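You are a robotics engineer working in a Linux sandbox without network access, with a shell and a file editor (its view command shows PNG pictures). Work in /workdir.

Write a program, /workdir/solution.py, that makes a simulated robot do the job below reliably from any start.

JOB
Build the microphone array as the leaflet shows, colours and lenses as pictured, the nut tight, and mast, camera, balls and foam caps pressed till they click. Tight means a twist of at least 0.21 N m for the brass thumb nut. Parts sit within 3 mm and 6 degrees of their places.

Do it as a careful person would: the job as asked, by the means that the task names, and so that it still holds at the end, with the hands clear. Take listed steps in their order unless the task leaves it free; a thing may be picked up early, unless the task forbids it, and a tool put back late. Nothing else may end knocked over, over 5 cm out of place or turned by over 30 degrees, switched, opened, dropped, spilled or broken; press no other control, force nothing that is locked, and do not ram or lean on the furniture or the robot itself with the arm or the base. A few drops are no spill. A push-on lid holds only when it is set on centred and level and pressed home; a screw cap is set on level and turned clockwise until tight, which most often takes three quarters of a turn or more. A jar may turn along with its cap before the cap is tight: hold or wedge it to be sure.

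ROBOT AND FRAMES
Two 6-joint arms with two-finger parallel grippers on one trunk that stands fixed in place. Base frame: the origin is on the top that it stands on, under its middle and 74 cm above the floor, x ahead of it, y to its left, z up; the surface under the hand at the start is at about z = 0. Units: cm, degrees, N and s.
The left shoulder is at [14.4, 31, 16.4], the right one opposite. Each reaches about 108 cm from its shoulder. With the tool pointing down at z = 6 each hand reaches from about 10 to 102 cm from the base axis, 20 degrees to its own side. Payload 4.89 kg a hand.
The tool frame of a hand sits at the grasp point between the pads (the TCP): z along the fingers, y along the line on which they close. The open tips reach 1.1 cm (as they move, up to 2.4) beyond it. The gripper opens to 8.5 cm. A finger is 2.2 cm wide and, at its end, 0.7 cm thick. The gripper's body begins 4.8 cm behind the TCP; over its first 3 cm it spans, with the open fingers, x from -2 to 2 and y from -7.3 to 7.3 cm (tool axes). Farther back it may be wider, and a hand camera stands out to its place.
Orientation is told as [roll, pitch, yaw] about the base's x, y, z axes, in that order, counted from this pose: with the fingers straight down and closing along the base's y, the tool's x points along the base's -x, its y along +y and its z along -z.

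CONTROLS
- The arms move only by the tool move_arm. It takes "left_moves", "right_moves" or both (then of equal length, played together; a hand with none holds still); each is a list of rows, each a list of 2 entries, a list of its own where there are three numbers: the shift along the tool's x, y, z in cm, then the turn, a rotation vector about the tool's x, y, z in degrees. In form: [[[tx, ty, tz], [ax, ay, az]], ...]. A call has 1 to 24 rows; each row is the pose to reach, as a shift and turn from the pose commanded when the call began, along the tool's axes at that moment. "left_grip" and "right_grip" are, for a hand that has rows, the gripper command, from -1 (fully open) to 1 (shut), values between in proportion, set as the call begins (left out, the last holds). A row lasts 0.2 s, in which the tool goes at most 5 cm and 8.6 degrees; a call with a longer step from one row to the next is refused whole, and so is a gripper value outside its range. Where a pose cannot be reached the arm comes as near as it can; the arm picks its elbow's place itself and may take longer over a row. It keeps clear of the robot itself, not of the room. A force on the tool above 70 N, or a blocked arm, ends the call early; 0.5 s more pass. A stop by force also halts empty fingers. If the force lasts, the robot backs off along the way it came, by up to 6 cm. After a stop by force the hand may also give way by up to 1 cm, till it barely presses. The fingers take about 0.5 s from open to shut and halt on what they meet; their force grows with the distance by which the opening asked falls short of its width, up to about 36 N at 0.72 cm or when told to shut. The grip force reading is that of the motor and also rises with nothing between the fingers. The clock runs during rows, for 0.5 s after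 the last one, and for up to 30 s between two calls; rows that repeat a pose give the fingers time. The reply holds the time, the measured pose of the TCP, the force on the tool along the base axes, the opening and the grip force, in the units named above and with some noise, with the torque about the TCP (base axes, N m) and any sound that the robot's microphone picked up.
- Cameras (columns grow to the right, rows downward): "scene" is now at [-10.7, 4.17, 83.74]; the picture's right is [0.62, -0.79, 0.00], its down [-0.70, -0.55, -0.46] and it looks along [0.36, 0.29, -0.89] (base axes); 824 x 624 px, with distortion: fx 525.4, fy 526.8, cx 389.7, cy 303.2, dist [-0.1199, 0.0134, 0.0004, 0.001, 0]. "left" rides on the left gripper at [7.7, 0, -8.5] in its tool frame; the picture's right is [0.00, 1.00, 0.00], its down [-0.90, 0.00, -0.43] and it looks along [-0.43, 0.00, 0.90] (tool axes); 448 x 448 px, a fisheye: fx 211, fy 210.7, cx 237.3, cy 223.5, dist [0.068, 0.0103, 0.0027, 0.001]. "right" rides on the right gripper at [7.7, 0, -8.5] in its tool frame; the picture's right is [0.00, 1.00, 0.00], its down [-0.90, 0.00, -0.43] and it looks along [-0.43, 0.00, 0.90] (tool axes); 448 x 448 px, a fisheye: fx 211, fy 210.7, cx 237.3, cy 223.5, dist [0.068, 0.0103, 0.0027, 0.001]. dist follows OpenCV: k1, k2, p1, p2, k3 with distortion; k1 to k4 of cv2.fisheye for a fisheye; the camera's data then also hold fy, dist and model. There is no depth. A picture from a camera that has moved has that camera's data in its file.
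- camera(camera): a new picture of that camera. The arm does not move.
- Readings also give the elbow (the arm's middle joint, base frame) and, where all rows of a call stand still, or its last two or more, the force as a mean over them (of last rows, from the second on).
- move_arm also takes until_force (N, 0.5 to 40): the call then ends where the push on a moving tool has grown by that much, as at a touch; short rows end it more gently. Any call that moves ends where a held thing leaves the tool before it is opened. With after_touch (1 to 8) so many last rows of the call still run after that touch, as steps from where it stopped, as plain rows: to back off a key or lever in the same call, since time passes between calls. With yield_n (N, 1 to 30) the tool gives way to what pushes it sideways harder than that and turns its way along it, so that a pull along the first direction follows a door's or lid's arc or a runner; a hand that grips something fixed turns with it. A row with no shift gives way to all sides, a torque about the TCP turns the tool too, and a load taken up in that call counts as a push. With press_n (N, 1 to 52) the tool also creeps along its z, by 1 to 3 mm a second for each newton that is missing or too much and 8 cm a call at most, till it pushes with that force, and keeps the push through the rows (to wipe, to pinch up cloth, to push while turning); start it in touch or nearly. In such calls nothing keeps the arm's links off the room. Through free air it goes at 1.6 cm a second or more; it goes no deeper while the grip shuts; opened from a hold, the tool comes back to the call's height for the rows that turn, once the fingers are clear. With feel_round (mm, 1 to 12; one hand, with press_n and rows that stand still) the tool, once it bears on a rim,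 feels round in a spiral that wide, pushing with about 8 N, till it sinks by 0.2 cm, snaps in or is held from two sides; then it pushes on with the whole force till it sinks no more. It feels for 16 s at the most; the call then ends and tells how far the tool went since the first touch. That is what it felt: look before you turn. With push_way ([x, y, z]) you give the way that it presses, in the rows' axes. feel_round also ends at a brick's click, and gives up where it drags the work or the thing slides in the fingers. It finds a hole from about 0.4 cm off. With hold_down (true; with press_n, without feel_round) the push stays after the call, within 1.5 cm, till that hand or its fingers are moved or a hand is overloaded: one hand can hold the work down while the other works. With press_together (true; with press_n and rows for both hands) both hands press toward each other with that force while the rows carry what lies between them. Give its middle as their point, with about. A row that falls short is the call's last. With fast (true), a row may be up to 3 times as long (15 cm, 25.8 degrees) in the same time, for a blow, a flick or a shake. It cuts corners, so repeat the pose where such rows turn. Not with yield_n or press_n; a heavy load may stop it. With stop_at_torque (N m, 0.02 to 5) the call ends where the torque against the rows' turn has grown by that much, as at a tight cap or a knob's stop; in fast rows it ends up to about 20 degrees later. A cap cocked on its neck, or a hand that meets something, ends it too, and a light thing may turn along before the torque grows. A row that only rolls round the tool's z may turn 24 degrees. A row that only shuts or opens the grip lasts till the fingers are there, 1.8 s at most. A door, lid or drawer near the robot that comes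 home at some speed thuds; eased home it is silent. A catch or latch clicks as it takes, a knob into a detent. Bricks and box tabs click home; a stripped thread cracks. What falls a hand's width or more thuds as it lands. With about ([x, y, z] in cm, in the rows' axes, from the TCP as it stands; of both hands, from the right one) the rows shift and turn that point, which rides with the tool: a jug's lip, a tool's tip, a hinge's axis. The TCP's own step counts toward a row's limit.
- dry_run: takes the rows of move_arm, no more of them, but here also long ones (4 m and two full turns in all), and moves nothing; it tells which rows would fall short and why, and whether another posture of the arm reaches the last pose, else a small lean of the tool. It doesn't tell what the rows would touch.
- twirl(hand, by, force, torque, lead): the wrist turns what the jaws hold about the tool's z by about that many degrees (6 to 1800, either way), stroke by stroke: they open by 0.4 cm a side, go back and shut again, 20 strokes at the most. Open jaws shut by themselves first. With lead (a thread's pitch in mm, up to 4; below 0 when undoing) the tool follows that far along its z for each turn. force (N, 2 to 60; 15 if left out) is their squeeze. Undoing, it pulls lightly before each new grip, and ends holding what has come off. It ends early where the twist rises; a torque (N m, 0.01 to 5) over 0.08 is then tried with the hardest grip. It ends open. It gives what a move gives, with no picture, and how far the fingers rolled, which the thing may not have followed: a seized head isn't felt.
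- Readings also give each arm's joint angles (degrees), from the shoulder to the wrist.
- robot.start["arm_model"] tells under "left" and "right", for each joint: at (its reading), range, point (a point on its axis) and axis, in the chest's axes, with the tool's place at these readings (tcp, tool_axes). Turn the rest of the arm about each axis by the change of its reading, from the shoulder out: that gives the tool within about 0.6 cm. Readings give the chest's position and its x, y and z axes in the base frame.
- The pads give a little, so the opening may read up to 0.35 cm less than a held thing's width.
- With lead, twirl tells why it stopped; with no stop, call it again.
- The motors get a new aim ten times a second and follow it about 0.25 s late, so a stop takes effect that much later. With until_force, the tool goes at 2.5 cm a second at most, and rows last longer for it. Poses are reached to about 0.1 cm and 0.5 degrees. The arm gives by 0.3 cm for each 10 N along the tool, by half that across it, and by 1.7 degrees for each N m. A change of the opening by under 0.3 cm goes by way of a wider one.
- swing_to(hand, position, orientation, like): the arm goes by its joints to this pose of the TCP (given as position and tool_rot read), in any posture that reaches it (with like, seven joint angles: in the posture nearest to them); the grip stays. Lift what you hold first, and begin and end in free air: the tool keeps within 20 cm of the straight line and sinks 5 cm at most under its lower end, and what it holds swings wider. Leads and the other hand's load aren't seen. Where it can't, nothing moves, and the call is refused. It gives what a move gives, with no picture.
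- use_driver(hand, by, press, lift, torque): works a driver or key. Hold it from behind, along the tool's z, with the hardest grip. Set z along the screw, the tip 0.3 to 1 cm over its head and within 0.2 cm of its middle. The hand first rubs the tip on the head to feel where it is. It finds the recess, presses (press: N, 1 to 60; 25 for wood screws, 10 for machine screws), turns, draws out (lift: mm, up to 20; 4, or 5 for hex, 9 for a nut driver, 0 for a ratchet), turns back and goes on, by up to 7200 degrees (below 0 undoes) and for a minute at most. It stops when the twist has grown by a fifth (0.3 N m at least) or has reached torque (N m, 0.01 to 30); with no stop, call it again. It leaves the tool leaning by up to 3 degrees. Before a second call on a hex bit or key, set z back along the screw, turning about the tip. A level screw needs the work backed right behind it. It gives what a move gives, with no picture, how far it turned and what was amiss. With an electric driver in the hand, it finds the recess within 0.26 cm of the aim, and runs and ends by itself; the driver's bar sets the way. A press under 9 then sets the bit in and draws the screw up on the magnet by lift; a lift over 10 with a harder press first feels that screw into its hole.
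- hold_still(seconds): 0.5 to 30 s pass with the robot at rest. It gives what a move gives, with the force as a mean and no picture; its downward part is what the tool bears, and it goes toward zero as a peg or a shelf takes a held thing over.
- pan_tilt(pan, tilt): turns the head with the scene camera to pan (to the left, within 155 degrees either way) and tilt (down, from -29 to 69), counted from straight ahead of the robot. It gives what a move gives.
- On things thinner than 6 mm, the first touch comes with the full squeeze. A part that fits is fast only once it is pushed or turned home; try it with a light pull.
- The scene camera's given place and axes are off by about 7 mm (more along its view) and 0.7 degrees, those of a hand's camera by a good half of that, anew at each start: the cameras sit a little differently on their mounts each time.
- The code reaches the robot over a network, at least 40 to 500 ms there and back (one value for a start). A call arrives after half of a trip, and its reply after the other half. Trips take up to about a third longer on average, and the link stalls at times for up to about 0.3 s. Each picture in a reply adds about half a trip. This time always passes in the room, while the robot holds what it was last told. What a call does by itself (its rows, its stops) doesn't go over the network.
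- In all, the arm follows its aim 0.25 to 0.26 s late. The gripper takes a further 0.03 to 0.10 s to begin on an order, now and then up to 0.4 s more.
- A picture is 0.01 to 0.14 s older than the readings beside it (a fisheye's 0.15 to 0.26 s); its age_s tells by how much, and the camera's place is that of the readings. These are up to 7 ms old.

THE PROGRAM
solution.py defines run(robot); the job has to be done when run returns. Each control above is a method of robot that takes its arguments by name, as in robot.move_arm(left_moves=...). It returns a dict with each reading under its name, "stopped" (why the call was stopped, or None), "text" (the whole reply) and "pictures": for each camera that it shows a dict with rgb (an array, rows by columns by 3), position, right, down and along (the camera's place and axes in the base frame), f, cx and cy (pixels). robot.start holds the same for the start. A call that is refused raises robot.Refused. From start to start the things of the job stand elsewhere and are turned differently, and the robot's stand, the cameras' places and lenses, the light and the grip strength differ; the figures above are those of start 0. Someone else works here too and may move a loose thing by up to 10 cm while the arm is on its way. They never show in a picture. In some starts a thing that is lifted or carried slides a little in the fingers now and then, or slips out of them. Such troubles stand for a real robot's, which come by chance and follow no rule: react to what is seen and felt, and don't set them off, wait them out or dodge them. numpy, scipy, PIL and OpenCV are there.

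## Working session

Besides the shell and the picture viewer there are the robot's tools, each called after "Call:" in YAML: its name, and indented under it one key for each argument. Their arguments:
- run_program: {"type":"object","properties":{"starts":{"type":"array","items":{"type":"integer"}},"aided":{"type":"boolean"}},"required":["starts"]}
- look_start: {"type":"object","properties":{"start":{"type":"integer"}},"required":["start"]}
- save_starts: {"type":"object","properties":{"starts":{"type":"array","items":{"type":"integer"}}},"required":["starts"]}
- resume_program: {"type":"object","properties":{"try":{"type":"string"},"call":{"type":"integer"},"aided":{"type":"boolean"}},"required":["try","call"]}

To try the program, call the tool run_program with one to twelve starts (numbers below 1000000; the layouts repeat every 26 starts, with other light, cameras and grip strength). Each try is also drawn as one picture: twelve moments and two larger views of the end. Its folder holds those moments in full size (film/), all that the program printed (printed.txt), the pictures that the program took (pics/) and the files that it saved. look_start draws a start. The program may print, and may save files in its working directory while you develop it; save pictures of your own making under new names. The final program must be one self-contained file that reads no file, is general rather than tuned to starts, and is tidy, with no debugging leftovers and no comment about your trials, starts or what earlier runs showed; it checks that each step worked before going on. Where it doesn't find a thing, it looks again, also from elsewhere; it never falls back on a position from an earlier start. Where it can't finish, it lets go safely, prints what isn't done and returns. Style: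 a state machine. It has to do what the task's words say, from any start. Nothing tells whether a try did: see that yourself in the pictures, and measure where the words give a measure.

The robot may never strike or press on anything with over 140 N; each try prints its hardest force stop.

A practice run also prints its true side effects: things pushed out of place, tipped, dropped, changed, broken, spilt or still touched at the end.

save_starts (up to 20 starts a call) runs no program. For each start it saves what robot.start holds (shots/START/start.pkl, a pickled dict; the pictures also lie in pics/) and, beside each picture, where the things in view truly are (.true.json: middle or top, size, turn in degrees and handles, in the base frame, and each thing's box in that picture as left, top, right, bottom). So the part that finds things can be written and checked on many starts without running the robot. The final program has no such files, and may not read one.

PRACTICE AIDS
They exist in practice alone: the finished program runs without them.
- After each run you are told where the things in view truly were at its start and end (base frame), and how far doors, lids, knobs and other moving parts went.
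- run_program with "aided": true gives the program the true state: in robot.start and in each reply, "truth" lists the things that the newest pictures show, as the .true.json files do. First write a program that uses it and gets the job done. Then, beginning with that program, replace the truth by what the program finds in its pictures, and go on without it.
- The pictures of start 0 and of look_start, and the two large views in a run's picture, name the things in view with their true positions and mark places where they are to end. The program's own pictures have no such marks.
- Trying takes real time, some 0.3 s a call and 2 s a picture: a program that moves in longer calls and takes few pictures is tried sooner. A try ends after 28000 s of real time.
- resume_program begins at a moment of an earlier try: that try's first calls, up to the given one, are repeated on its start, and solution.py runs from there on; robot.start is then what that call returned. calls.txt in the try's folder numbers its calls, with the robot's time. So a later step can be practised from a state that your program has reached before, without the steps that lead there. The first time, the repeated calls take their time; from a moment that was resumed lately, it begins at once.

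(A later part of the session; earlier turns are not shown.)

```bash
cd /workdir && cat src/50_build.py
```

```text
# ---------------------------------------------------------------- the job

OVERHEAD = 36.0
PARKS = {
    "left": (pointing_down((-2, 86, 48), 130), pointing_down((12, 8, 64), -55)),
    "right": (pointing_down((30, -55, 48), 0),),
}
OVERVIEWS = {"left": ((34, 62, 20), (32, 42, 170)), "right": ((46, -8, 0), (46, -12, 170))}
SURVEYS = {
    "left": ((32, 62, 20), (32, 79, 0), (28, 74, 160), (22, 76, 90), (12, 78, 60), (20, 76, -40)),
    "right": ((48, 6, 0), (34, 0, 0), (22, 4, 30), (32, 18, 0), (22, 20, 100), (20, 26, 160), (31, 34, 0), (28, 38, -80)),
}
CALIBRATION = ((4, 0, 24, 0), (-2, 0, 14, -90), (-4, 2, 16, 110), (4, 3, 12, 20))
MOST_TROUBLES, MOST_GRIPS, MOST_SEARCHES, MOST_STATES = 8, 7, 4, 700
TWIST, PITCH = 0.3, 0.125


class Builder:
    """The state machine: each state is a method that does one thing and returns the next state."""

    def __init__(self, robot):
        readings = dict(robot.start)
        self.robot = robot
        self.left, self.right = Arm(robot, "left", readings), Arm(robot, "right", readings)
        self.scene = Scene(self.left.pillar + self.right.pillar + HEAD_PILLAR)
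        self.steps, self.arm, self.station = list(STEPS), self.right, None
        self.part = self.grip = self.hold = self.seat = None
        self.relay, self.left_undone = False, []
        self.begin_step()

    def begin_step(self):
        self.troubles = self.searches = self.gripped = self.misses = 0
        self.failed, self.lost_at = [], None

    def run(self):
        state = self.get_bearings
        for _ in range(MOST_STATES):
            try:
                state = state()
            except (Trouble, self.robot.Refused) as trouble:
                print(f"{state.__name__}: {trouble}")
                self.troubles += 1
                state = self.recover if self.troubles < MOST_TROUBLES else None
            if state is None:
                break
        self.finish()

    # ------------------------------------------------------------ getting about

    @property
    def step(self):
        return self.steps[0]

    def other(self, arm):
        return self.left if arm is self.right else self.right

    def nearer_arm(self, part):
        return self.left if part.middle[1] > self.left.shoulder[1] + 6 else self.right

    def surroundings(self, arm, without=None, other_pose=None):
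        other = self.other(arm)
        return Surroundings(arm, self.scene.blocks(without), other, other_pose or other.pose)

    def load(self, arm):
        """Points of the held part in the tool frame."""
        if self.hold is None or arm is not self.arm:
            return None
        hull = self.part.kind.shape.hull
        return self.hold.apply(hull[:: 1 + len(hull) // 250])

    def travel(self, arm, goal, opening=None, onward=None):
        """Go to a pose by a clear way, if there is one and the pose onward can be reached from there."""
        heavy = self.hold is not None and self.part.kind.name == "base"
        widest = max(arm.opening, opening or 0)
        legs = self.surroundings(arm).route(goal, widest, self.load(arm), 1.6 if heavy else 4.2)
        if legs is None or not arm.can_follow([pose for leg in legs for pose in leg], onward):
            return False
        for leg in legs:
            arm.follow(leg, opening)
        return True

    def park(self, arm, goal):
        """Move an arm out of the other's way, over the front of the robot if the way there is long."""
        if np.linalg.norm(arm.pose.p - goal.p) < 2 or self.travel(arm, goal):
            return
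        for side in (0, -20, 20):
            between = pointing_down(arm.shoulder + 38 * heading(side + 25 * arm.sign) + 28 * UP, 25 * arm.sign)
            if self.travel(arm, between) and self.travel(arm, goal):
                return
        raise Trouble(f"the {arm.side} arm finds no way to stand aside")

    def park_for(self, arm):
        """Where the other arm waits while this one works; the base lies close under the left shoulder."""
        parks = PARKS[self.other(arm).side]
        return parks[0] if self.scene.named("base", "fitted") else parks[-1]

    def take_over(self, arm):
        """Make an arm the working one, with the other out of its way."""
        if arm is self.arm and np.linalg.norm(self.other(arm).pose.p - self.park_for(arm).p) > 2:
            self.park(arm, PARKS[arm.side][0])
        self.park(self.other(arm), self.park_for(arm))
        self.arm = arm

    def view_from(self, arm, place, yaw):
        """Take a picture from a place, or from near it if there is no room; a list of one view or none."""
        for rise, swing in itertools.product((0, 6, 12), (0, 45, -45, 90, -90, 180)):
            goal = pointing_down(np.add(place, rise * UP), yaw + swing)
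            if self.surroundings(arm).gaps(goal, FULL_OPENING).min() > 2.5 and self.travel(arm, goal, FULL_OPENING):
                return [arm.look()]
        return []

    def survey(self, arm):
        self.take_over(arm)
        return [view for x, y, yaw in SURVEYS[arm.side] for view in self.view_from(arm, (x, y, 22), yaw)]

    def free_spots(self, reach, arms):
        """Spots with bare table round them that the arms reach with ease."""
        spots, bare = self.scene.free_table
        roomy = [(spot, room) for spot, room in zip(spots, bare) if room > reach and in_work_area(spot)]
        return [
            (spot, room)
            for spot, room in roomy
            if all(28 < arm.posture(pointing_down(spot + z * UP)).stretch < 72 for arm in arms for z in (3, 16))
        ]

    # ------------------------------------------------------------ looking round

    def get_bearings(self):
        """From above everything, find the leaflet and a free spot to build on."""
        views, arms = [], (self.left, self.right)
        self.scene.leaflet = [Block(Pose([52, 40, 14]), (22, 35, 14))]
        for arm in arms:
            arm.rise(max(0, OVERHEAD - arm.pose.p[2]))
        for arm in reversed(arms):
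            for x, y, yaw in OVERVIEWS[arm.side]:
                views += self.view_from(arm, (x - 2 * self.troubles, y, OVERHEAD), yaw + 25 * self.troubles)
            self.park(self.right, PARKS["right"][0])
        self.arm = self.left
        if not views or not self.scene.find_leaflet(views):
            raise Trouble("the leaflet was not seen")
        self.scene.chart_table(views)
        spots = self.free_spots(9.0, arms)
        if not spots:
            raise Trouble("no room to build was seen")
        self.station = standing(max(spots, key=lambda spot: spot[1])[0])
        self.scene.fence_off(self.station.p)
        return self.take_stock

    def take_stock(self):
        """Measure how each hand camera sits, then find all parts."""
        views = []
        for arm in (self.left, self.right):
            seen = self.survey(arm) if arm is self.left else []
            self.take_over(arm)
            close = []
            for x, y, z, yaw in CALIBRATION:
                close += self.view_from(arm, self.station.p + [x, y, z], yaw + 30 * self.troubles)
            mounting, misfit = calibrate(close, arm.mounting) if len(close) > 2 else (None, np.inf)
            if misfit > 0.06:
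                raise Trouble(f"the {arm.side} camera could not be calibrated")
            arm.mounting = mounting
            for view in seen:
                view.remount(mounting)
            views += seen + close + (self.survey(arm) if arm is self.right else [])
        high = [view for view in views if view.eye[2] > 28]
        self.scene.find_leaflet(high)
        self.scene.review(high)
        self.scene.chart_table(high)
        return self.choose_station

    def choose_station(self):
        """Choose the spot for the base at which the arms have most room for all the steps."""
        base = next(iter(self.scene.named("base", "loose")), None)
        room = Room(self.scene.blocks(base) + HEAD_PILLAR)
        work = set()
        for step in STEPS:
            grasp = step.seat.p + (KIT[step.name].pinch + CROSS_HEIGHT * (step.frame == "cross")) * UP
            work |= {(self.nearer_arm(part), tuple(grasp)) for part in self.scene.named(step.name, "loose")}

        def merit(station):
            tools = [(arm, pointing_down(station.apply(grasp))) for arm, grasp in work]
            balls = [np.r_[arm.posture(tool).balls(), tool.apply(HAND_BALLS[3:7, :3])] for arm, tool in tools]
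            elbow_room = min((room.gaps(points, LINK_RADIUS).min() for points in balls), default=0)
            return 2 * min(elbow_room, 3) + room.gaps(station.apply(PLATE_RIM), 1.5).min() - 0.05 * station.p[0]

        stations = [standing(spot, -90) for spot, _ in self.free_spots(8.4, (self.left, self.right))]
        stations = [station for station in stations if room.gaps(station.p[None] + UP, 9.0).min() > 0]
        if not stations:
            raise Trouble("no room to build was seen")
        self.station = max(stations, key=merit)
        self.begin_step()
        return self.choose

    def search(self):
        """Look for the part that is due: round the place where it was last known, then everywhere."""
        self.searches += 1
        if self.searches > MOST_SEARCHES:
            print(f"search: no {self.step.name} can be found or reached")
            return None
        if self.lost_at is not None and self.searches < 3:
            arm = self.arm
            spread = (7, 16)[self.searches - 1]
            views = []
            for yaw in np.array([0, 120, -120]) + arm.posture(arm.pose).swivel + 60 * (self.searches - 1):
                views += self.view_from(arm, [*(self.lost_at + (8 - spread) * heading(yaw))[:2], 20], yaw)
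        else:
            views = self.survey(self.arm) + self.survey(self.other(self.arm))
        if views:
            self.scene.review(views)
        return self.search if KIT[self.step.name] in self.scene.lacking() and self.searches < 2 else self.choose

    # ------------------------------------------------------------ taking a part

    def seats(self, relay):
        """The poses in which the part may be put down: on its seat, or on free table for a new grip."""
        kind = KIT[self.step.name]
        if relay and kind.name != "base":
            room = Room(self.scene.blocks(self.part))
            reach = kind.shape.hull[:, :2].max() * 1.42
            spots = [spot for spot, _ in self.free_spots(reach + 1.5, [self.arm])]
            spots = [spot for spot in spots if room.gaps(spot[None] + UP, reach + 3.5).min() > FAR - 1]
            spots.sort(key=lambda spot: np.linalg.norm(spot - self.station.p) + 0.3 * spot[0])
            return [standing(spot, yaw) for spot in spots[:12:4] for yaw in range(0, 360, 30)]
        seat = self.frame() * self.step.seat
        return [seat * standing((0, 0, 0), yaw) for yaw in np.arange(0, 360, {0: 15, 90: 90}.get(kind.period, 360))]

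    def frame(self):
        return self.station if self.step.frame == "station" else self.scene.named(self.step.frame, "fitted")[0].pose

    def placings(self, hold, width, relay):
        surroundings = self.surroundings(self.arm, self.part)
        most_lean = 62 if relay else {"nut": 1.5, "cross": 15}.get(self.step.name, 62)
        opening = min(FULL_OPENING, width + 1.0)
        return placings(self.seats(relay), hold, opening, surroundings, None if relay else self.station.p, most_lean)

    def choose(self):
        """Choose the part and the arm for the step that is due."""
        if not self.steps:
            return None
        if self.gripped >= MOST_GRIPS:
            print(f"choose: the {self.step.name} has been taken too often")
            return None
        options = []
        for leans in (LEANS[:1], LEANS):
            for part, arm in itertools.product(self.scene.named(self.step.name, "loose"), (self.left, self.right)):
                found = grips(part, self.surroundings(arm, part, self.park_for(arm)), leans)
                penalty = 1.5 * (arm is not self.nearer_arm(part)) + 4 * self.failed.count((part, arm))
                options += [(grip.cost + penalty, part, arm) for grip in found[:1]]
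            if options and min(option[0] for option in options) < 1.0:
                break
        if not options:
            return self.search
        _, self.part, arm = min(options, key=lambda option: option[0])
        self.take_over(arm)
        return self.approach

    def hover(self, grip):
        """The pose over a grip at which the fingertips are well above the part."""
        tips = grip.tool.apply([0, 0, tip_reach(grip.opening)])[2]
        return grip.tool.shifted(max(self.part.top + 2.6 - tips, 6.5 if self.part.kind.shape.reach > 15 else 0) * UP)

    def approach(self):
        """Go over the part with the best grip that also lets it be put in place."""
        arm, part = self.arm, self.part
        surroundings = self.surroundings(arm, part)
        found = grips(part, surroundings, LEANS[:1])
        if not found or found[0].cost > 0.8 or self.troubles:
            found = grips(part, surroundings, LEANS)
        reachable = functools.cache(lambda grip: arm.can_reach(grip.tool))
        for self.relay in (False, True):
            for grip in filter(reachable, found[:80]):
                fits = self.placings(grip.tool.inverse() * part.pose, grip.width, self.relay)
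                if fits and self.travel(arm, self.hover(grip), grip.opening, grip.tool):
                    self.grip = grip
                    return self.sight
        self.failed.append((part, arm))
        raise Trouble(f"there is no way to take the {part.kind.name}")

    def sight(self):
        """Look at the part from close by and correct the grip; plan anew if things have moved."""
        arm, part, kind = self.arm, self.part, self.part.kind
        view, known = arm.look(), set(self.scene.parts)
        free = kind.free if part.pose.tilt < 25 else SLIDE_TURN
        fit = fit_shape([view], kind.shape, part.pose, free, 0.5, 6 if len(free) > 2 else 0)
        if fit.support < 0.5 or not Part(kind, fit.pose).shows_in(view):
            self.lose(part.middle)
            raise Trouble(f"the {kind.name} is not where it was")
        change = fit.pose * part.pose.inverse()
        part.pose = fit.pose
        self.scene.review([view])
        self.grip.tool = change * self.grip.tool
        if set(self.scene.parts) != known or self.surroundings(arm, part).gaps(self.grip.tool, self.grip.opening).min() < 0:
            raise Trouble(f"things near the {kind.name} have moved")
        return self.take

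    def lose(self, place):
        """Forget the part in hand or in view; it is to be looked for round a place."""
        self.scene.parts.remove(self.part)
        self.hold, self.lost_at, self.searches = None, place, 0

    def take(self):
        """Come down, close the fingers and measure how the part sits in them."""
        arm, part, grip, kind = self.arm, self.part, self.grip, self.part.kind
        self.gripped += 1
        arm.align(self.hover(grip), 0.2)
        met = arm.go(grip.tool, 0.5, until_force=6)
        if not met:
            arm.align(grip.tool, 0.15)
            arm.set_opening(0)
        if met or not -0.6 < arm.opening - grip.width < 0.35:
            arm.set_opening(grip.opening)
            self.lose(part.middle)
            raise Trouble(f"the fingers did not get hold of the {kind.name}")
        view, level = arm.look(), standing(grip.tool.p, grip.tool.yaw)
        squeezed = (level.inverse() * arm.pose).p[1] * level.R[:, 1]
        part.pose = part.pose.nudged(np.r_[squeezed, wrap(arm.pose.yaw - level.yaw) * UP])
        if kind.name == "camera" and part.pose.tilt < 25 and grip.width == kind.width:
            part.pose = face_forward([view], part.pose)
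        fit = fit_shape([view], kind.shape, part.pose, (0,), 0.25, basis=level.R)
        self.hold = arm.pose.inverse() * (fit.pose if fit.support > 0.4 else part.pose)
        part.state = "held"
        return self.lift

    # ------------------------------------------------------------ putting it in place

    def over(self, seat, height):
        return (seat * self.hold.inverse()).shifted(height * UP)

    def lift(self):
        arm, name = self.arm, self.step.name
        if name == "base":
            arm.rise(1.2, 0.3)
            arm.follow(self.surroundings(arm).way_up(4.0, arm.opening, self.load(arm)))
        else:
            arm.rise(4.0 if "microphone" in name else 2.0, 0.8)
        return self.carry

    def carry(self):
        """Bring the part over its seat, above all that is built so far, or else over free table."""
        arm, step = self.arm, self.step
        built = max((part.top for part in self.scene.parts if part.state == "fitted"), default=0)
        for self.relay in (self.relay, True):
            for _, seat in self.placings(self.hold, self.grip.width, self.relay)[:8]:
                height = 2.2 if self.relay else max(step.entry + 2.0, built + 0.8 - seat.p[2])
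                if self.travel(arm, self.over(seat, height), onward=self.over(seat, 0)):
                    self.seat = seat
                    return self.set_down if self.relay or step.name == "base" else self.aim
        raise Trouble(f"there is no way to bring the {step.name}")

    def set_down(self):
        """Stand the part on the table and let go of it."""
        arm, part = self.arm, self.part
        self.lower()
        part.pose = standing([*(arm.pose * self.hold).p[:2], 0], (arm.pose * self.hold).yaw)
        self.let_go()
        fit = fit_shape([arm.look()], part.kind.shape, part.pose, part.kind.free, 0.6, 4 if part.kind.period else 0)
        if fit.support < 0.45:
            self.lose(part.middle)
            raise Trouble(f"the {part.kind.name} does not stand where it was put")
        part.pose = fit.pose
        return self.next_step if part.kind.name == "base" else self.choose

    def lower(self):
        """Go straight down until the table bears the held part."""
        arm = self.arm
        height = (arm.pose * self.hold).apply(self.part.kind.shape.hull)[:, 2].min()
        if self.part.kind.name != "base":
            arm.go(arm.pose.shifted(-(height + 0.5) * UP), 0.2, until_force=3)
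            return
        arm.rise(-height, 0.3)
        for _ in range(8):
            arm.rest()
            if arm.force[2] > -2:
                break
            arm.rise(min(-0.15, 0.03 * arm.force[2]), 0.15)

    def let_go(self):
        arm, part = self.arm, self.part
        if arm.force[2] > 3:
            arm.rise(0.03 * (arm.force[2] - 2), 0.2)
        arm.set_opening(min(FULL_OPENING, self.grip.width + 1.0))
        self.hold, part.state = None, "loose"
        tips = arm.pose.apply([0, 0, tip_reach(arm.opening)])[2]
        arm.rise(max(part.top + 2.2 - tips, 3.0), 1.0)

    def screens(self, without):
        shown = [(part.kind.shape, part.pose) for part in self.scene.parts if part.state == "fitted" and part is not without]
        return shown + ([(self.part.kind.shape, self.arm.pose * self.hold)] if self.hold else [])

    def measure_hold(self, view):
        """Find out how the part has slid in the fingers; the wide cross may also have tipped."""
        arm, kind = self.arm, self.part.kind
        held, free = arm.pose * self.hold, (0,)
        pinch = standing(held.apply(kind.pinch * UP), arm.pose.yaw)
        if kind.name == "cross":
            tipped = (pinch * Pose(axes=turn([0, angle, 0])) * pinch.inverse() * held for angle in sorted(range(-72, 73, 3), key=abs))
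            held, free = max(tipped, key=lambda pose: Part(kind, pose).likeness(view)), (0, 4)
        fit = fit_shape([view], kind.shape, held, free, 0.5, 3, basis=pinch.R)
        self.hold = arm.pose.inverse() * (fit.pose if fit.support > 0.4 else held)

    def aim(self):
        """Measure where the part and its seat are now."""
        arm, step = self.arm, self.step
        view, guide = arm.look(), self.scene.named(step.guide, "fitted")[0]
        self.measure_hold(view)
        if (arm.pose * self.hold).tilt > 7:
            raise Trouble(f"the {step.name} has tipped in the fingers")
        free = SLIDE if step.guide == "mast" else SLIDE_TURN
        fit = fit_shape([view], guide.kind.shape, guide.pose, free, 0.4, 0 if free is SLIDE else 3, self.screens(guide))
        if fit.support < 0.4:
            raise Trouble(f"the {step.guide} is not where it was")
        change = fit.pose * guide.pose.inverse()
        for part in self.scene.parts:
            if part.state == "fitted":
                part.pose = change * part.pose
        self.seat = change * self.seat
        return self.insert

    def height(self):
        return (self.arm.pose * self.hold).p[2] - self.seat.p[2]

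    def seated(self):
        return any("snap" in sound for sound in self.arm.sounds) if self.step.clicks else -0.48 < self.height() < 0.25

    def insert(self):
        """Push the part straight down onto its seat; feel round for the way in if it catches on a rim."""
        arm, step = self.arm, self.step
        arm.sounds.clear()
        if not arm.go(self.over(self.seat, step.entry + 0.5), 0.5, until_force=4):
            arm.align(self.over(self.seat, step.entry + 0.5))
            arm.go(self.over(self.seat, -0.7), 0.15, until_force=4 if step.name == "nut" else 7)
        if not self.seated() and 0.2 < self.height() < step.entry + 0.5:
            arm.press(9, feel_round=5)
        if not self.seated() and self.height() < max(0.4, step.entry - 0.2):
            arm.press(12 if step.frame == "cross" else 20, yield_n=2)
        if self.seated():
            return self.tighten if step.name == "nut" else self.release
        self.misses += 1
        if self.misses % 2 == 0:
            raise Trouble(f"the {step.name} stopped {self.height():.2f} cm over its seat")
        arm.rise(step.entry + 2.0 - self.height(), 0.4)
        return self.aim

    def tighten(self):
        """Screw the nut down until the twist has risen; a nut that locks too early is taken off again."""
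        arm, axis, turned = self.arm, self.arm.pose.p[:2], 0.0
        for _ in range(7):
            reply = arm.call("twirl", hand=arm.side, by=720, force=15, lead=10 * PITCH, torque=TWIST)
            turned += abs(reply["fingers rolled"])
            if "torque asked" in (reply["stopped"] or ""):
                break
            arm.align(pointing_down([*axis, arm.pose.p[2]], arm.pose.yaw), 0.1)
        else:
            self.left_undone.append("tightening the nut")
        if turned * PITCH / 360 < THREAD - 0.25:
            arm.call("twirl", hand=arm.side, by=-min(1800, turned + 360), force=15, lead=-10 * PITCH)
            arm.set_opening(0)
            raise Trouble("the nut locked before it was down")
        self.seat = self.seat.shifted(-THREAD * UP)
        return self.release

    def release(self):
        """Let go, draw back and see that the part stays on its seat."""
        part = self.part
        part.pose = self.seat
        self.let_go()
        fit = fit_shape([self.arm.look()], part.kind.shape, part.pose, SLIDE, 0.25, 0, self.screens(part))
        if fit.support < 0.35:
            self.lose(part.middle)
            raise Trouble(f"the {part.kind.name} is not on its seat")
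        return self.next_step

    def next_step(self):
        self.part.state = "fitted"
        self.steps.pop(0)
        self.begin_step()
        return self.choose

    # ------------------------------------------------------------ trouble and the end

    def recover(self):
        """Get clear, then go on from what is still known."""
        arm = self.arm
        if self.hold is not None and arm.opening < self.grip.width - 0.7:
            self.lose(arm.pose.p)
        if self.hold is not None:
            if self.seat is not None and np.linalg.norm(((arm.pose * self.hold).p - self.seat.p)[:2]) < 1.5:
                arm.rise(max(0, self.step.entry + 2.0 - self.height()), 0.4)
            self.relay = True
            return self.carry
        arm.rise(np.clip(14 - arm.pose.p[2], 0, 6), 1.0)
        if not self.scene.parts:
            return self.get_bearings if self.station is None else self.take_stock
        return self.search if self.lost_at is not None and not self.searches else self.choose

    def finish(self):
        """Put down what is still held, take the hands away and tell what is not done."""
        try:
            if self.hold is not None:
                self.lower()
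                self.part.pose = self.arm.pose * self.hold
                self.let_go()
            for arm in (self.arm, self.other(self.arm)):
                self.park(arm, PARKS[arm.side][0])
        except (Trouble, self.robot.Refused) as trouble:
            print(f"finish: {trouble}")
        self.left_undone += [f"fitting the {step.name}" for step in self.steps]
        if self.left_undone:
            print("Not done:", ", ".join(self.left_undone))


def run(robot):
    Builder(robot).run()
```

```bash
cd /workdir && cat src/40_arm.py src/45_plan.py
```

```text
# ---------------------------------------------------------------- the arms

STILL = [[0.0, 0.0, 0.0], [0.0, 0.0, 0.0]]
UPPER_ARM, FOREARM, SIDESTEP, WRIST_BACK, WRIST_UP = 42.5, 39.2, 13.4, 10.0, 24.2
ROWS_PER_CALL = 24


class Trouble(Exception):
    """A step did not work out."""


@dataclasses.dataclass
class Posture:
    """Where an arm's joints are for a pose of its tool; swivel and roll are its first and last angle."""

    swivel: float
    roll: float
    stretch: float
    joints: np.ndarray

    @property
    def possible(self):
        return 18.5 < self.stretch < 81.2 and abs(self.roll) < 171

    @property
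    def strain(self):
        """Zero in the middle of the arm's range, one at its ends."""
        return float(max(ramp(self.stretch, 27, 18.5), ramp(self.stretch, 76, 81.2), ramp(abs(self.roll), 140, 171)))

    def links(self):
        """Blocks round the links from the shoulder to the hand."""
        blocks = []
        for first, last in zip(self.joints, self.joints[1:]):
            axes = Rotation.align_vectors([last - first], [UP])[0].as_matrix()
            blocks.append(Block(Pose((first + last) / 2, axes), (0, 0, np.linalg.norm(last - first) / 2 + 4), 6.0))
        return blocks

    def balls(self):
        """Middles of balls that fill the links from the shoulder to the wrist."""
        return np.concatenate([np.linspace(a, b, 6) for a, b in zip(self.joints[1:], self.joints[2:-1])])


class Arm:
    """One arm: moves counted from its measured pose, the gripper and the hand camera."""

    def __init__(self, robot, side, readings):
        self.robot, self.side, self.readings = robot, side, readings
        self.sign = 1 if side == "right" else -1
        self.shoulder = np.add(readings["arm_model"][side]["point"][0], readings["chest position"])
        self.pillar = [column(self.shoulder, 7.5, 3.0), column(self.shoulder, 6.3, 22.5)]
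        self.mounting = np.zeros(6)
        self.sounds = []

    def reading(self, name):
        return self.readings[f"{self.side}_{name}"]

    @property
    def pose(self):
        angles = Rotation.from_euler("xyz", self.reading("tool_rot"), degrees=True)
        return Pose(self.reading("position"), angles.as_matrix() @ DOWN)

    @property
    def opening(self):
        return self.reading("grip_width")

    @property
    def force(self):
        return np.array(self.reading("contact_force"), float)

    def posture(self, tool):
        top = tool.apply([0, 0, -WRIST_UP])
        radius = max(np.linalg.norm((top - self.shoulder)[:2]), SIDESTEP)
        swivel = bearing(top - self.shoulder) - self.sign * np.degrees(np.arcsin(SIDESTEP / radius))
        sideways = heading(swivel + 90)
        outward = unit(np.cross(tool.R[:, 2], sideways))
        back = top - WRIST_BACK * outward
        across = self.sign * SIDESTEP * sideways
        way = back - across - self.shoulder
        stretch = np.linalg.norm(way)
        along = np.clip((UPPER_ARM**2 - FOREARM**2 + stretch**2) / (2 * stretch), -UPPER_ARM, UPPER_ARM)
        elbow = self.shoulder + (along * way + np.sqrt(UPPER_ARM**2 - along**2) * np.cross(way, sideways)) / stretch
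        roll = np.degrees(np.arctan2(outward @ tool.R[:, 1], -outward @ tool.R[:, 0]))
        joints = [self.shoulder, self.shoulder + across, elbow + across, elbow, back - across, back, top, tool.p]
        return Posture(swivel, roll, stretch, np.array(joints))

    def sweep(self, start, goal, radius=None, pace=4.2):
        """Poses from start to goal, a row apart, round the arm's own axis and within the range of its last joint.

        With a radius, the middle of the way keeps that distance from the axis.
        """
        first, last = self.posture(start), self.posture(goal)
        spin = (last.swivel - first.swivel) - (last.roll - first.roll)
        rest = Pose(axes=start.R).gap(Pose(axes=turn([0, 0, -spin]) @ goal.R))[3:]
        ends = np.array([pose.p - self.shoulder for pose in (start, goal)])
        shares = np.linspace(0, 1, 61)
        radii, angles, heights = np.linspace(*np.c_[np.hypot(*ends.T[:2]), bearing(ends.T), ends[:, 2]], len(shares)).T
        if radius:
            radii += (radius - radii) * np.minimum(np.minimum(shares, 1 - shares) / 0.17, 1)
        places = self.shoulder + np.c_[radii * np.cos(np.radians(angles)), radii * np.sin(np.radians(angles)), heights]
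        turning = (abs(spin) + np.linalg.norm(rest)) * shares[1] / min(7.5, 2.5 * pace)
        rows = np.r_[0, np.cumsum(np.maximum(np.linalg.norm(np.diff(places, axis=0), axis=1) / pace, turning))]
        count = max(1, int(np.ceil(rows[-1])))
        return [
            Pose([np.interp(s, shares, axis) for axis in places.T], turn([0, 0, s * spin]) @ turn(s * rest) @ start.R)
            for s in np.interp(np.r_[0.5, np.arange(1.5, count), count] / count * rows[-1], rows, shares)
        ]

    def call(self, control, **arguments):
        reply = getattr(self.robot, control)(**arguments)
        self.readings.update(reply)
        self.sounds += [line for line in reply["text"].splitlines() if line.startswith("heard")]
        return reply

    def play(self, rows, opening=None, **options):
        """Run rows; whether the call ended early at the touch or twist that the options ask for."""
        options[f"{self.side}_moves"] = rows
        if opening is not None:
            options[f"{self.side}_grip"] = float(np.clip(1 - 2 * opening / FULL_OPENING, -1, 1))
        reply = self.call("move_arm", **options)
        expected = len(options) > 1 + (opening is not None) and "left the tool" not in (reply["stopped"] or "")
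        if "out of reach" in reply["text"] or (reply["stopped"] and not expected):
            raise Trouble(f"the {self.side} arm stopped short: {reply['stopped'] or 'out of reach'}")
        return bool(reply["stopped"])

    def row(self, goal):
        return np.reshape(Pose().gap(self.pose.inverse() * goal), (2, 3)).tolist()

    def can_follow(self, path, onward=None):
        """Whether the robot finds that every pose of a path, and one beyond it, is in reach and clear of itself."""
        rows, twist = [], np.zeros(3)
        picks = np.unique(np.linspace(0, len(path) - 1, ROWS_PER_CALL - 1).round().astype(int))
        for pose in [path[index] for index in picks] + [onward or path[-1]]:
            shift, short = np.array(self.row(pose))
            twist = min((short, short - 360 * unit(short)), key=lambda way: np.linalg.norm(way - twist))
            rows.append([shift.tolist(), twist.tolist()])
        try:
            return "every row" in self.robot.dry_run(**{f"{self.side}_moves": rows})["text"]
        except self.robot.Refused:
            return False

    def can_reach(self, goal):
        """Whether the robot finds that it can come down to a pose from above."""
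        first, last = (pose.shifted(max(0, 22 - pose.p[2]) * UP) for pose in (self.pose, goal))
        return self.can_follow([first, *self.sweep(first, last, 32)], goal)

    def follow(self, path, opening=None):
        for piece in np.array_split(np.array(path, object), -(-len(path) // (ROWS_PER_CALL - 3))):
            self.play([self.row(pose) for pose in piece], opening)

    def line(self, goal, step):
        """Rows along the straight way to a pose, gently begun and ended."""
        shift, twist = np.array(self.row(goal))
        count = int(np.ceil(max(np.linalg.norm(shift) / step, np.linalg.norm(twist) / 8.0, 1e-6)))
        shares = np.arange(1, count + 1) / count
        if count > 2:
            shares = np.r_[0.5, np.arange(1.5, count), count] / count
        return [[(shift * share).tolist(), (twist * share).tolist()] for share in shares]

    def go(self, goal, step=2.0, **options):
        """Move straight to a pose; whether a touch that the options ask for came first."""
        for _ in range(12):
            rows = self.line(goal, step)
            touched = self.play(rows[:ROWS_PER_CALL], **options)
            if touched or len(rows) <= ROWS_PER_CALL:
                return touched
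        raise Trouble(f"the {self.side} arm makes no headway")

    def rise(self, height, step=2.0):
        self.go(self.pose.shifted(height * UP), step)

    def align(self, goal, slack=0.06):
        """Take out what is left between the measured pose and the goal."""
        for _ in range(3):
            gap = self.pose.gap(goal)
            if np.linalg.norm(gap[:3]) < slack and np.linalg.norm(gap[3:]) < 0.8:
                break
            self.go(goal, 1.0)

    def press(self, force, **options):
        """Push straight down with a force, whichever way the tool leans."""
        self.play([STILL] * 6, press_n=force, push_way=(-self.pose.R[2]).tolist(), **options)

    def set_opening(self, opening):
        self.play([STILL], opening)

    def rest(self, seconds=0.6):
        self.call("hold_still", seconds=seconds)

    def look(self):
        self.rest()
        picture = self.call("camera", camera=self.side)["pictures"][self.side]
        return View(picture, self.mounting, self.pose, self.opening)


# ---------------------------------------------------------------- planning grips and ways

HAND_BALLS = np.array(
    [(0, y, -6.8, 2.0) for y in (-2.5, 0, 2.5)]
    + [(0, 0, -11.5, 4.0), (0, 0, -14.5, 4.0), (0, 0, -18, 4.4), (0, 0, -21.5, 4.8), (5, 0, -11.5, 2.5), (8.3, 0, -9.7, 2.8)]
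)
LINK_RADIUS = 5.8
LEANS = (0, 10, -10, 20, -20, 30, -30, 45, -45, 60)
HEAD_PILLAR = [column((0, 0), 5.0, 4.0), column((0, 0), 4.0, 80.0)]


@functools.cache
def hand_balls(opening):
    """Middles and radii of balls that outline a hand, in its tool frame."""
    skins = [
        around(block[:4] * [share, 1, 1], 0.8) for block in finger_blocks(opening) for share in (-1, -0.33, 0.33, 1)
    ]
    points = np.concatenate(skins)
    return np.r_[points, HAND_BALLS[:, :3]], np.r_[np.zeros(len(points)), HAND_BALLS[:, 3]]


def paced(corners, pace):
    """Poses a row apart along the straight lines between corners."""
    path = []
    for first, last in zip(corners, corners[1:]):
        gap = first.gap(last)
        count = int(max(np.linalg.norm(gap[:3]) / pace, np.linalg.norm(gap[3:]) / min(7.5, 2.5 * pace))) + 1
        path += [first.nudged(gap * (row + 1) / count) for row in range(count)]
    return path


class Surroundings:
    """Everything that one arm has to keep clear of while the other arm stands at a pose."""

    def __init__(self, arm, things, other, other_pose):
        blocks = things + other.pillar + other.posture(other_pose).links()
        blocks.append(Block(other_pose * Pose([2, 0, -6]), (9, 7.5, 8.5)))
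        self.arm, self.for_links, self.for_hand = arm, Room(blocks), Room(blocks + arm.pillar + HEAD_PILLAR)
        self.for_load = Room(blocks + HEAD_PILLAR + [column(a.shoulder, 9.7, 22.5) for a in (arm, other)])

    def gaps(self, tool, opening, load=None):
        """Distances to all blocks, with load as points in the tool frame; negative if the pose is out of the question."""
        posture = self.arm.posture(tool)
        points, radii = hand_balls(round(opening, 1))
        points = tool.apply(points)
        if not posture.possible or (points[:, 2] - radii * 1.15).min() < 0.08:
            return np.array([-1.0])
        gaps = [self.for_hand.gaps(points, radii), self.for_links.gaps(posture.balls(), LINK_RADIUS)]
        if load is not None:
            gaps.append(self.for_load.gaps(tool.apply(load)))
        return np.concatenate(gaps)

    def crowding(self, tool, opening):
        """What it costs to come down to a pose from above: infinite if something is in the way."""
        cost = 1.5 * self.arm.posture(tool).strain
        for height in (0.0, 1.5, 4.0):
            gaps = self.gaps(tool.shifted(height * UP), opening)
            if gaps.min() < 0.08:
                return np.inf
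            cost += np.exp(-gaps / 0.45).sum() * (2 if height == 0 else 0.5)
        return cost

    def way_up(self, height, opening, load):
        """Poses that rise by a height and edge away from whatever is near."""
        path = [self.arm.pose]
        for _ in range(int(height / 0.4)):
            onward = [path[-1].shifted(step) for step in (0.4 * UP, *circle(0.4, 0.4))]
            path.append(min(onward, key=lambda pose: np.exp(-np.minimum(self.gaps(pose, opening, load), 2.5) * 2).sum()))
        return path[1:]

    def route(self, goal, opening, load=None, pace=4.2, margin=1.8):
        """The lowest clear way to a pose, as legs: up, across and down. None if there is none."""
        arm, start = self.arm, self.arm.pose

        def clear(poses, least):
            return all(self.gaps(pose, opening, load).min() > least for pose in poses[1::2] + poses[::2])

        @functools.cache
        def upright_leg(end, height):
            top = end.shifted(max(0, height - end.p[2]) * UP)
            poses = arm.sweep(end, top, pace=pace) if top.p[2] > end.p[2] + 0.1 else []
            least = min(margin, self.gaps(end, opening, load).min()) - 0.15
            return top, poses, clear(poses, least)

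        heights = np.arange(min(start.p[2], goal.p[2]), 44, 2.5).tolist() or [0]
        bearings = [bearing(pose.p - arm.shoulder) for pose in (start, goal)]
        radii = (None, 34, 29, 25, 42, 52) if abs(bearings[0] - bearings[1]) > 12 else (None,)
        for height, radius in sorted(itertools.product(heights, radii), key=lambda way: way[0] + 3 * bool(way[1])):
            (first, up, up_clear), (last, down, down_clear) = upright_leg(start, height), upright_leg(goal, height)
            if up_clear and down_clear:
                across = arm.sweep(first, last, radius, pace)
                if clear(across, margin):
                    return [leg for leg in (up, across, down and arm.sweep(last, goal, pace=pace)) if leg]
        return self.winding_route(goal, opening, load, pace)

    def winding_route(self, goal, opening, load, pace, cell=2.5):
        """A way that winds between obstacles, searched among the places of a lattice. None if there is none."""
        start = self.arm.pose
        axes = [start.R] + [pose.R for pose in self.arm.sweep(start, goal)]
        turning = Slerp(np.linspace(0, 1, len(axes)), Rotation.from_matrix(axes))
        ends = np.array([start.p, goal.p])
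        end_gaps = np.array([self.gaps(end, opening, load).min() for end in (start, goal)])
        queue, steps = [(0.0, 0, 0.0, (0, 0, 0), [])], list(itertools.product((-1, 0, 1), repeat=3))
        seen = set()
        while queue and len(seen) < 2500 and end_gaps[1] > 0:
            _, _, cost, node, way = heapq.heappop(queue)
            if node in seen:
                continue
            seen.add(node)
            place = start.p + cell * np.array(node)
            apart = np.linalg.norm(ends - place, axis=1)
            pose = Pose(place, turning(apart[0] / (apart.sum() + 1e-6)).as_matrix())
            gap = self.gaps(pose, opening, load).min()
            if gap < min(0.9, *(end_gaps - 0.15 + 0.1 * apart)):
                continue
            if apart[1] < cell:
                return [paced(way + [pose, goal], pace)]
            for step in steps:
                onward = tuple(np.add(node, step))
                total = cost + cell * np.linalg.norm(step) * (1 + 6 * np.exp(-gap))
                left = np.linalg.norm(start.p + cell * np.array(onward) - goal.p)
                if onward not in seen:
                    heapq.heappush(queue, (total + 2.0 * left, len(seen), total, onward, way + [pose]))
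        return None


@dataclasses.dataclass(eq=False)
class Grip:
    """A way to take a part: the tool's pose, the width between the pads and the opening on the way down."""

    tool: Pose
    width: float
    opening: float
    cost: float = 0.0


def closings(part):
    """Lines on which the fingers may close on a part: a point, the tool's yaw and the width."""
    kind, pose = part.kind, part.pose
    if kind.name == "base":
        lines = [(np.r_[unit(np.array(at)) * 2.45, kind.pinch], np.r_[unit(np.array(at)), 0]) for at, _ in POSTS]
    elif kind.period == 0 and pose.tilt < 25:
        lines = [(kind.pinch * UP, heading(angle)) for angle in range(0, 180, 15)]
    else:
        lines = [(kind.pinch * UP, heading(angle)) for angle in (0, 90)]
    for point, way in lines:
        width = CAMERA_DEPTH if kind.name == "camera" and way[1] > 0.5 else kind.width
        if abs((pose.R @ way)[2]) < 0.15:
            for side in (-90, 90):
                yield pose.apply(point), bearing(pose.R @ way) + side, width


def grips(part, surroundings, leans):
    """The grips on a part for which there is room, best first."""
    own, found = Room(part.blocks), []
    for (point, yaw, width), lean in itertools.product(closings(part), leans):
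        tool = pointing_down(point, yaw, lean)
        tips = point + part.kind.depth * tool.R[:, 2]
        lift = max(0.0, 0.15 + 1.1 * abs(np.sin(np.radians(lean))) - tips[2])
        if lift * np.cos(np.radians(lean)) > part.kind.depth:
            continue
        tool.p = tips + lift * UP - tip_reach(width) * tool.R[:, 2]
        if not surroundings.arm.posture(tool).possible:
            continue
        swing = abs(surroundings.arm.posture(tool).roll - surroundings.arm.posture(surroundings.arm.pose).roll)
        choices = []
        for spare, price in ((1.5, 0.0), (0.8, 0.5)):
            opening = min(FULL_OPENING, width + spare)
            points, radii = hand_balls(round(opening, 1))
            if own.gaps(tool.apply(points), radii).min() > 0.08:
                cost = surroundings.crowding(tool, opening) + price + abs(lean) / 12 + swing / 600 + 2.0 * (width != part.kind.width)
                choices.append(Grip(tool, width, opening, cost))
        found += sorted(choices, key=lambda grip: grip.cost)[:1]
    return sorted((grip for grip in found if np.isfinite(grip.cost)), key=lambda grip: grip.cost)


def placings(seats, hold, opening, surroundings, facing=None, most_lean=48):
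    """The seats at which the hand has room with a part in it, best first, each with its cost.

    The hand's camera had best be on the side of the point facing.
    """
    found = []
    for seat in seats:
        tool = seat * hold.inverse()
        if 180 - tool.tilt < most_lean and surroundings.arm.posture(tool).possible:
            swing = abs(surroundings.arm.posture(tool).roll - surroundings.arm.posture(surroundings.arm.pose).roll)
            cost = surroundings.crowding(tool, opening) + swing / 400
            if facing is not None and np.linalg.norm((facing - seat.p)[:2]) > 3:
                cost -= 0.8 * min(0.7, unit((facing - seat.p)[:2]) @ tool.R[:2, 0])
            found.append((cost, seat))
    return sorted((placing for placing in found if np.isfinite(placing[0])), key=lambda placing: placing[0])
```

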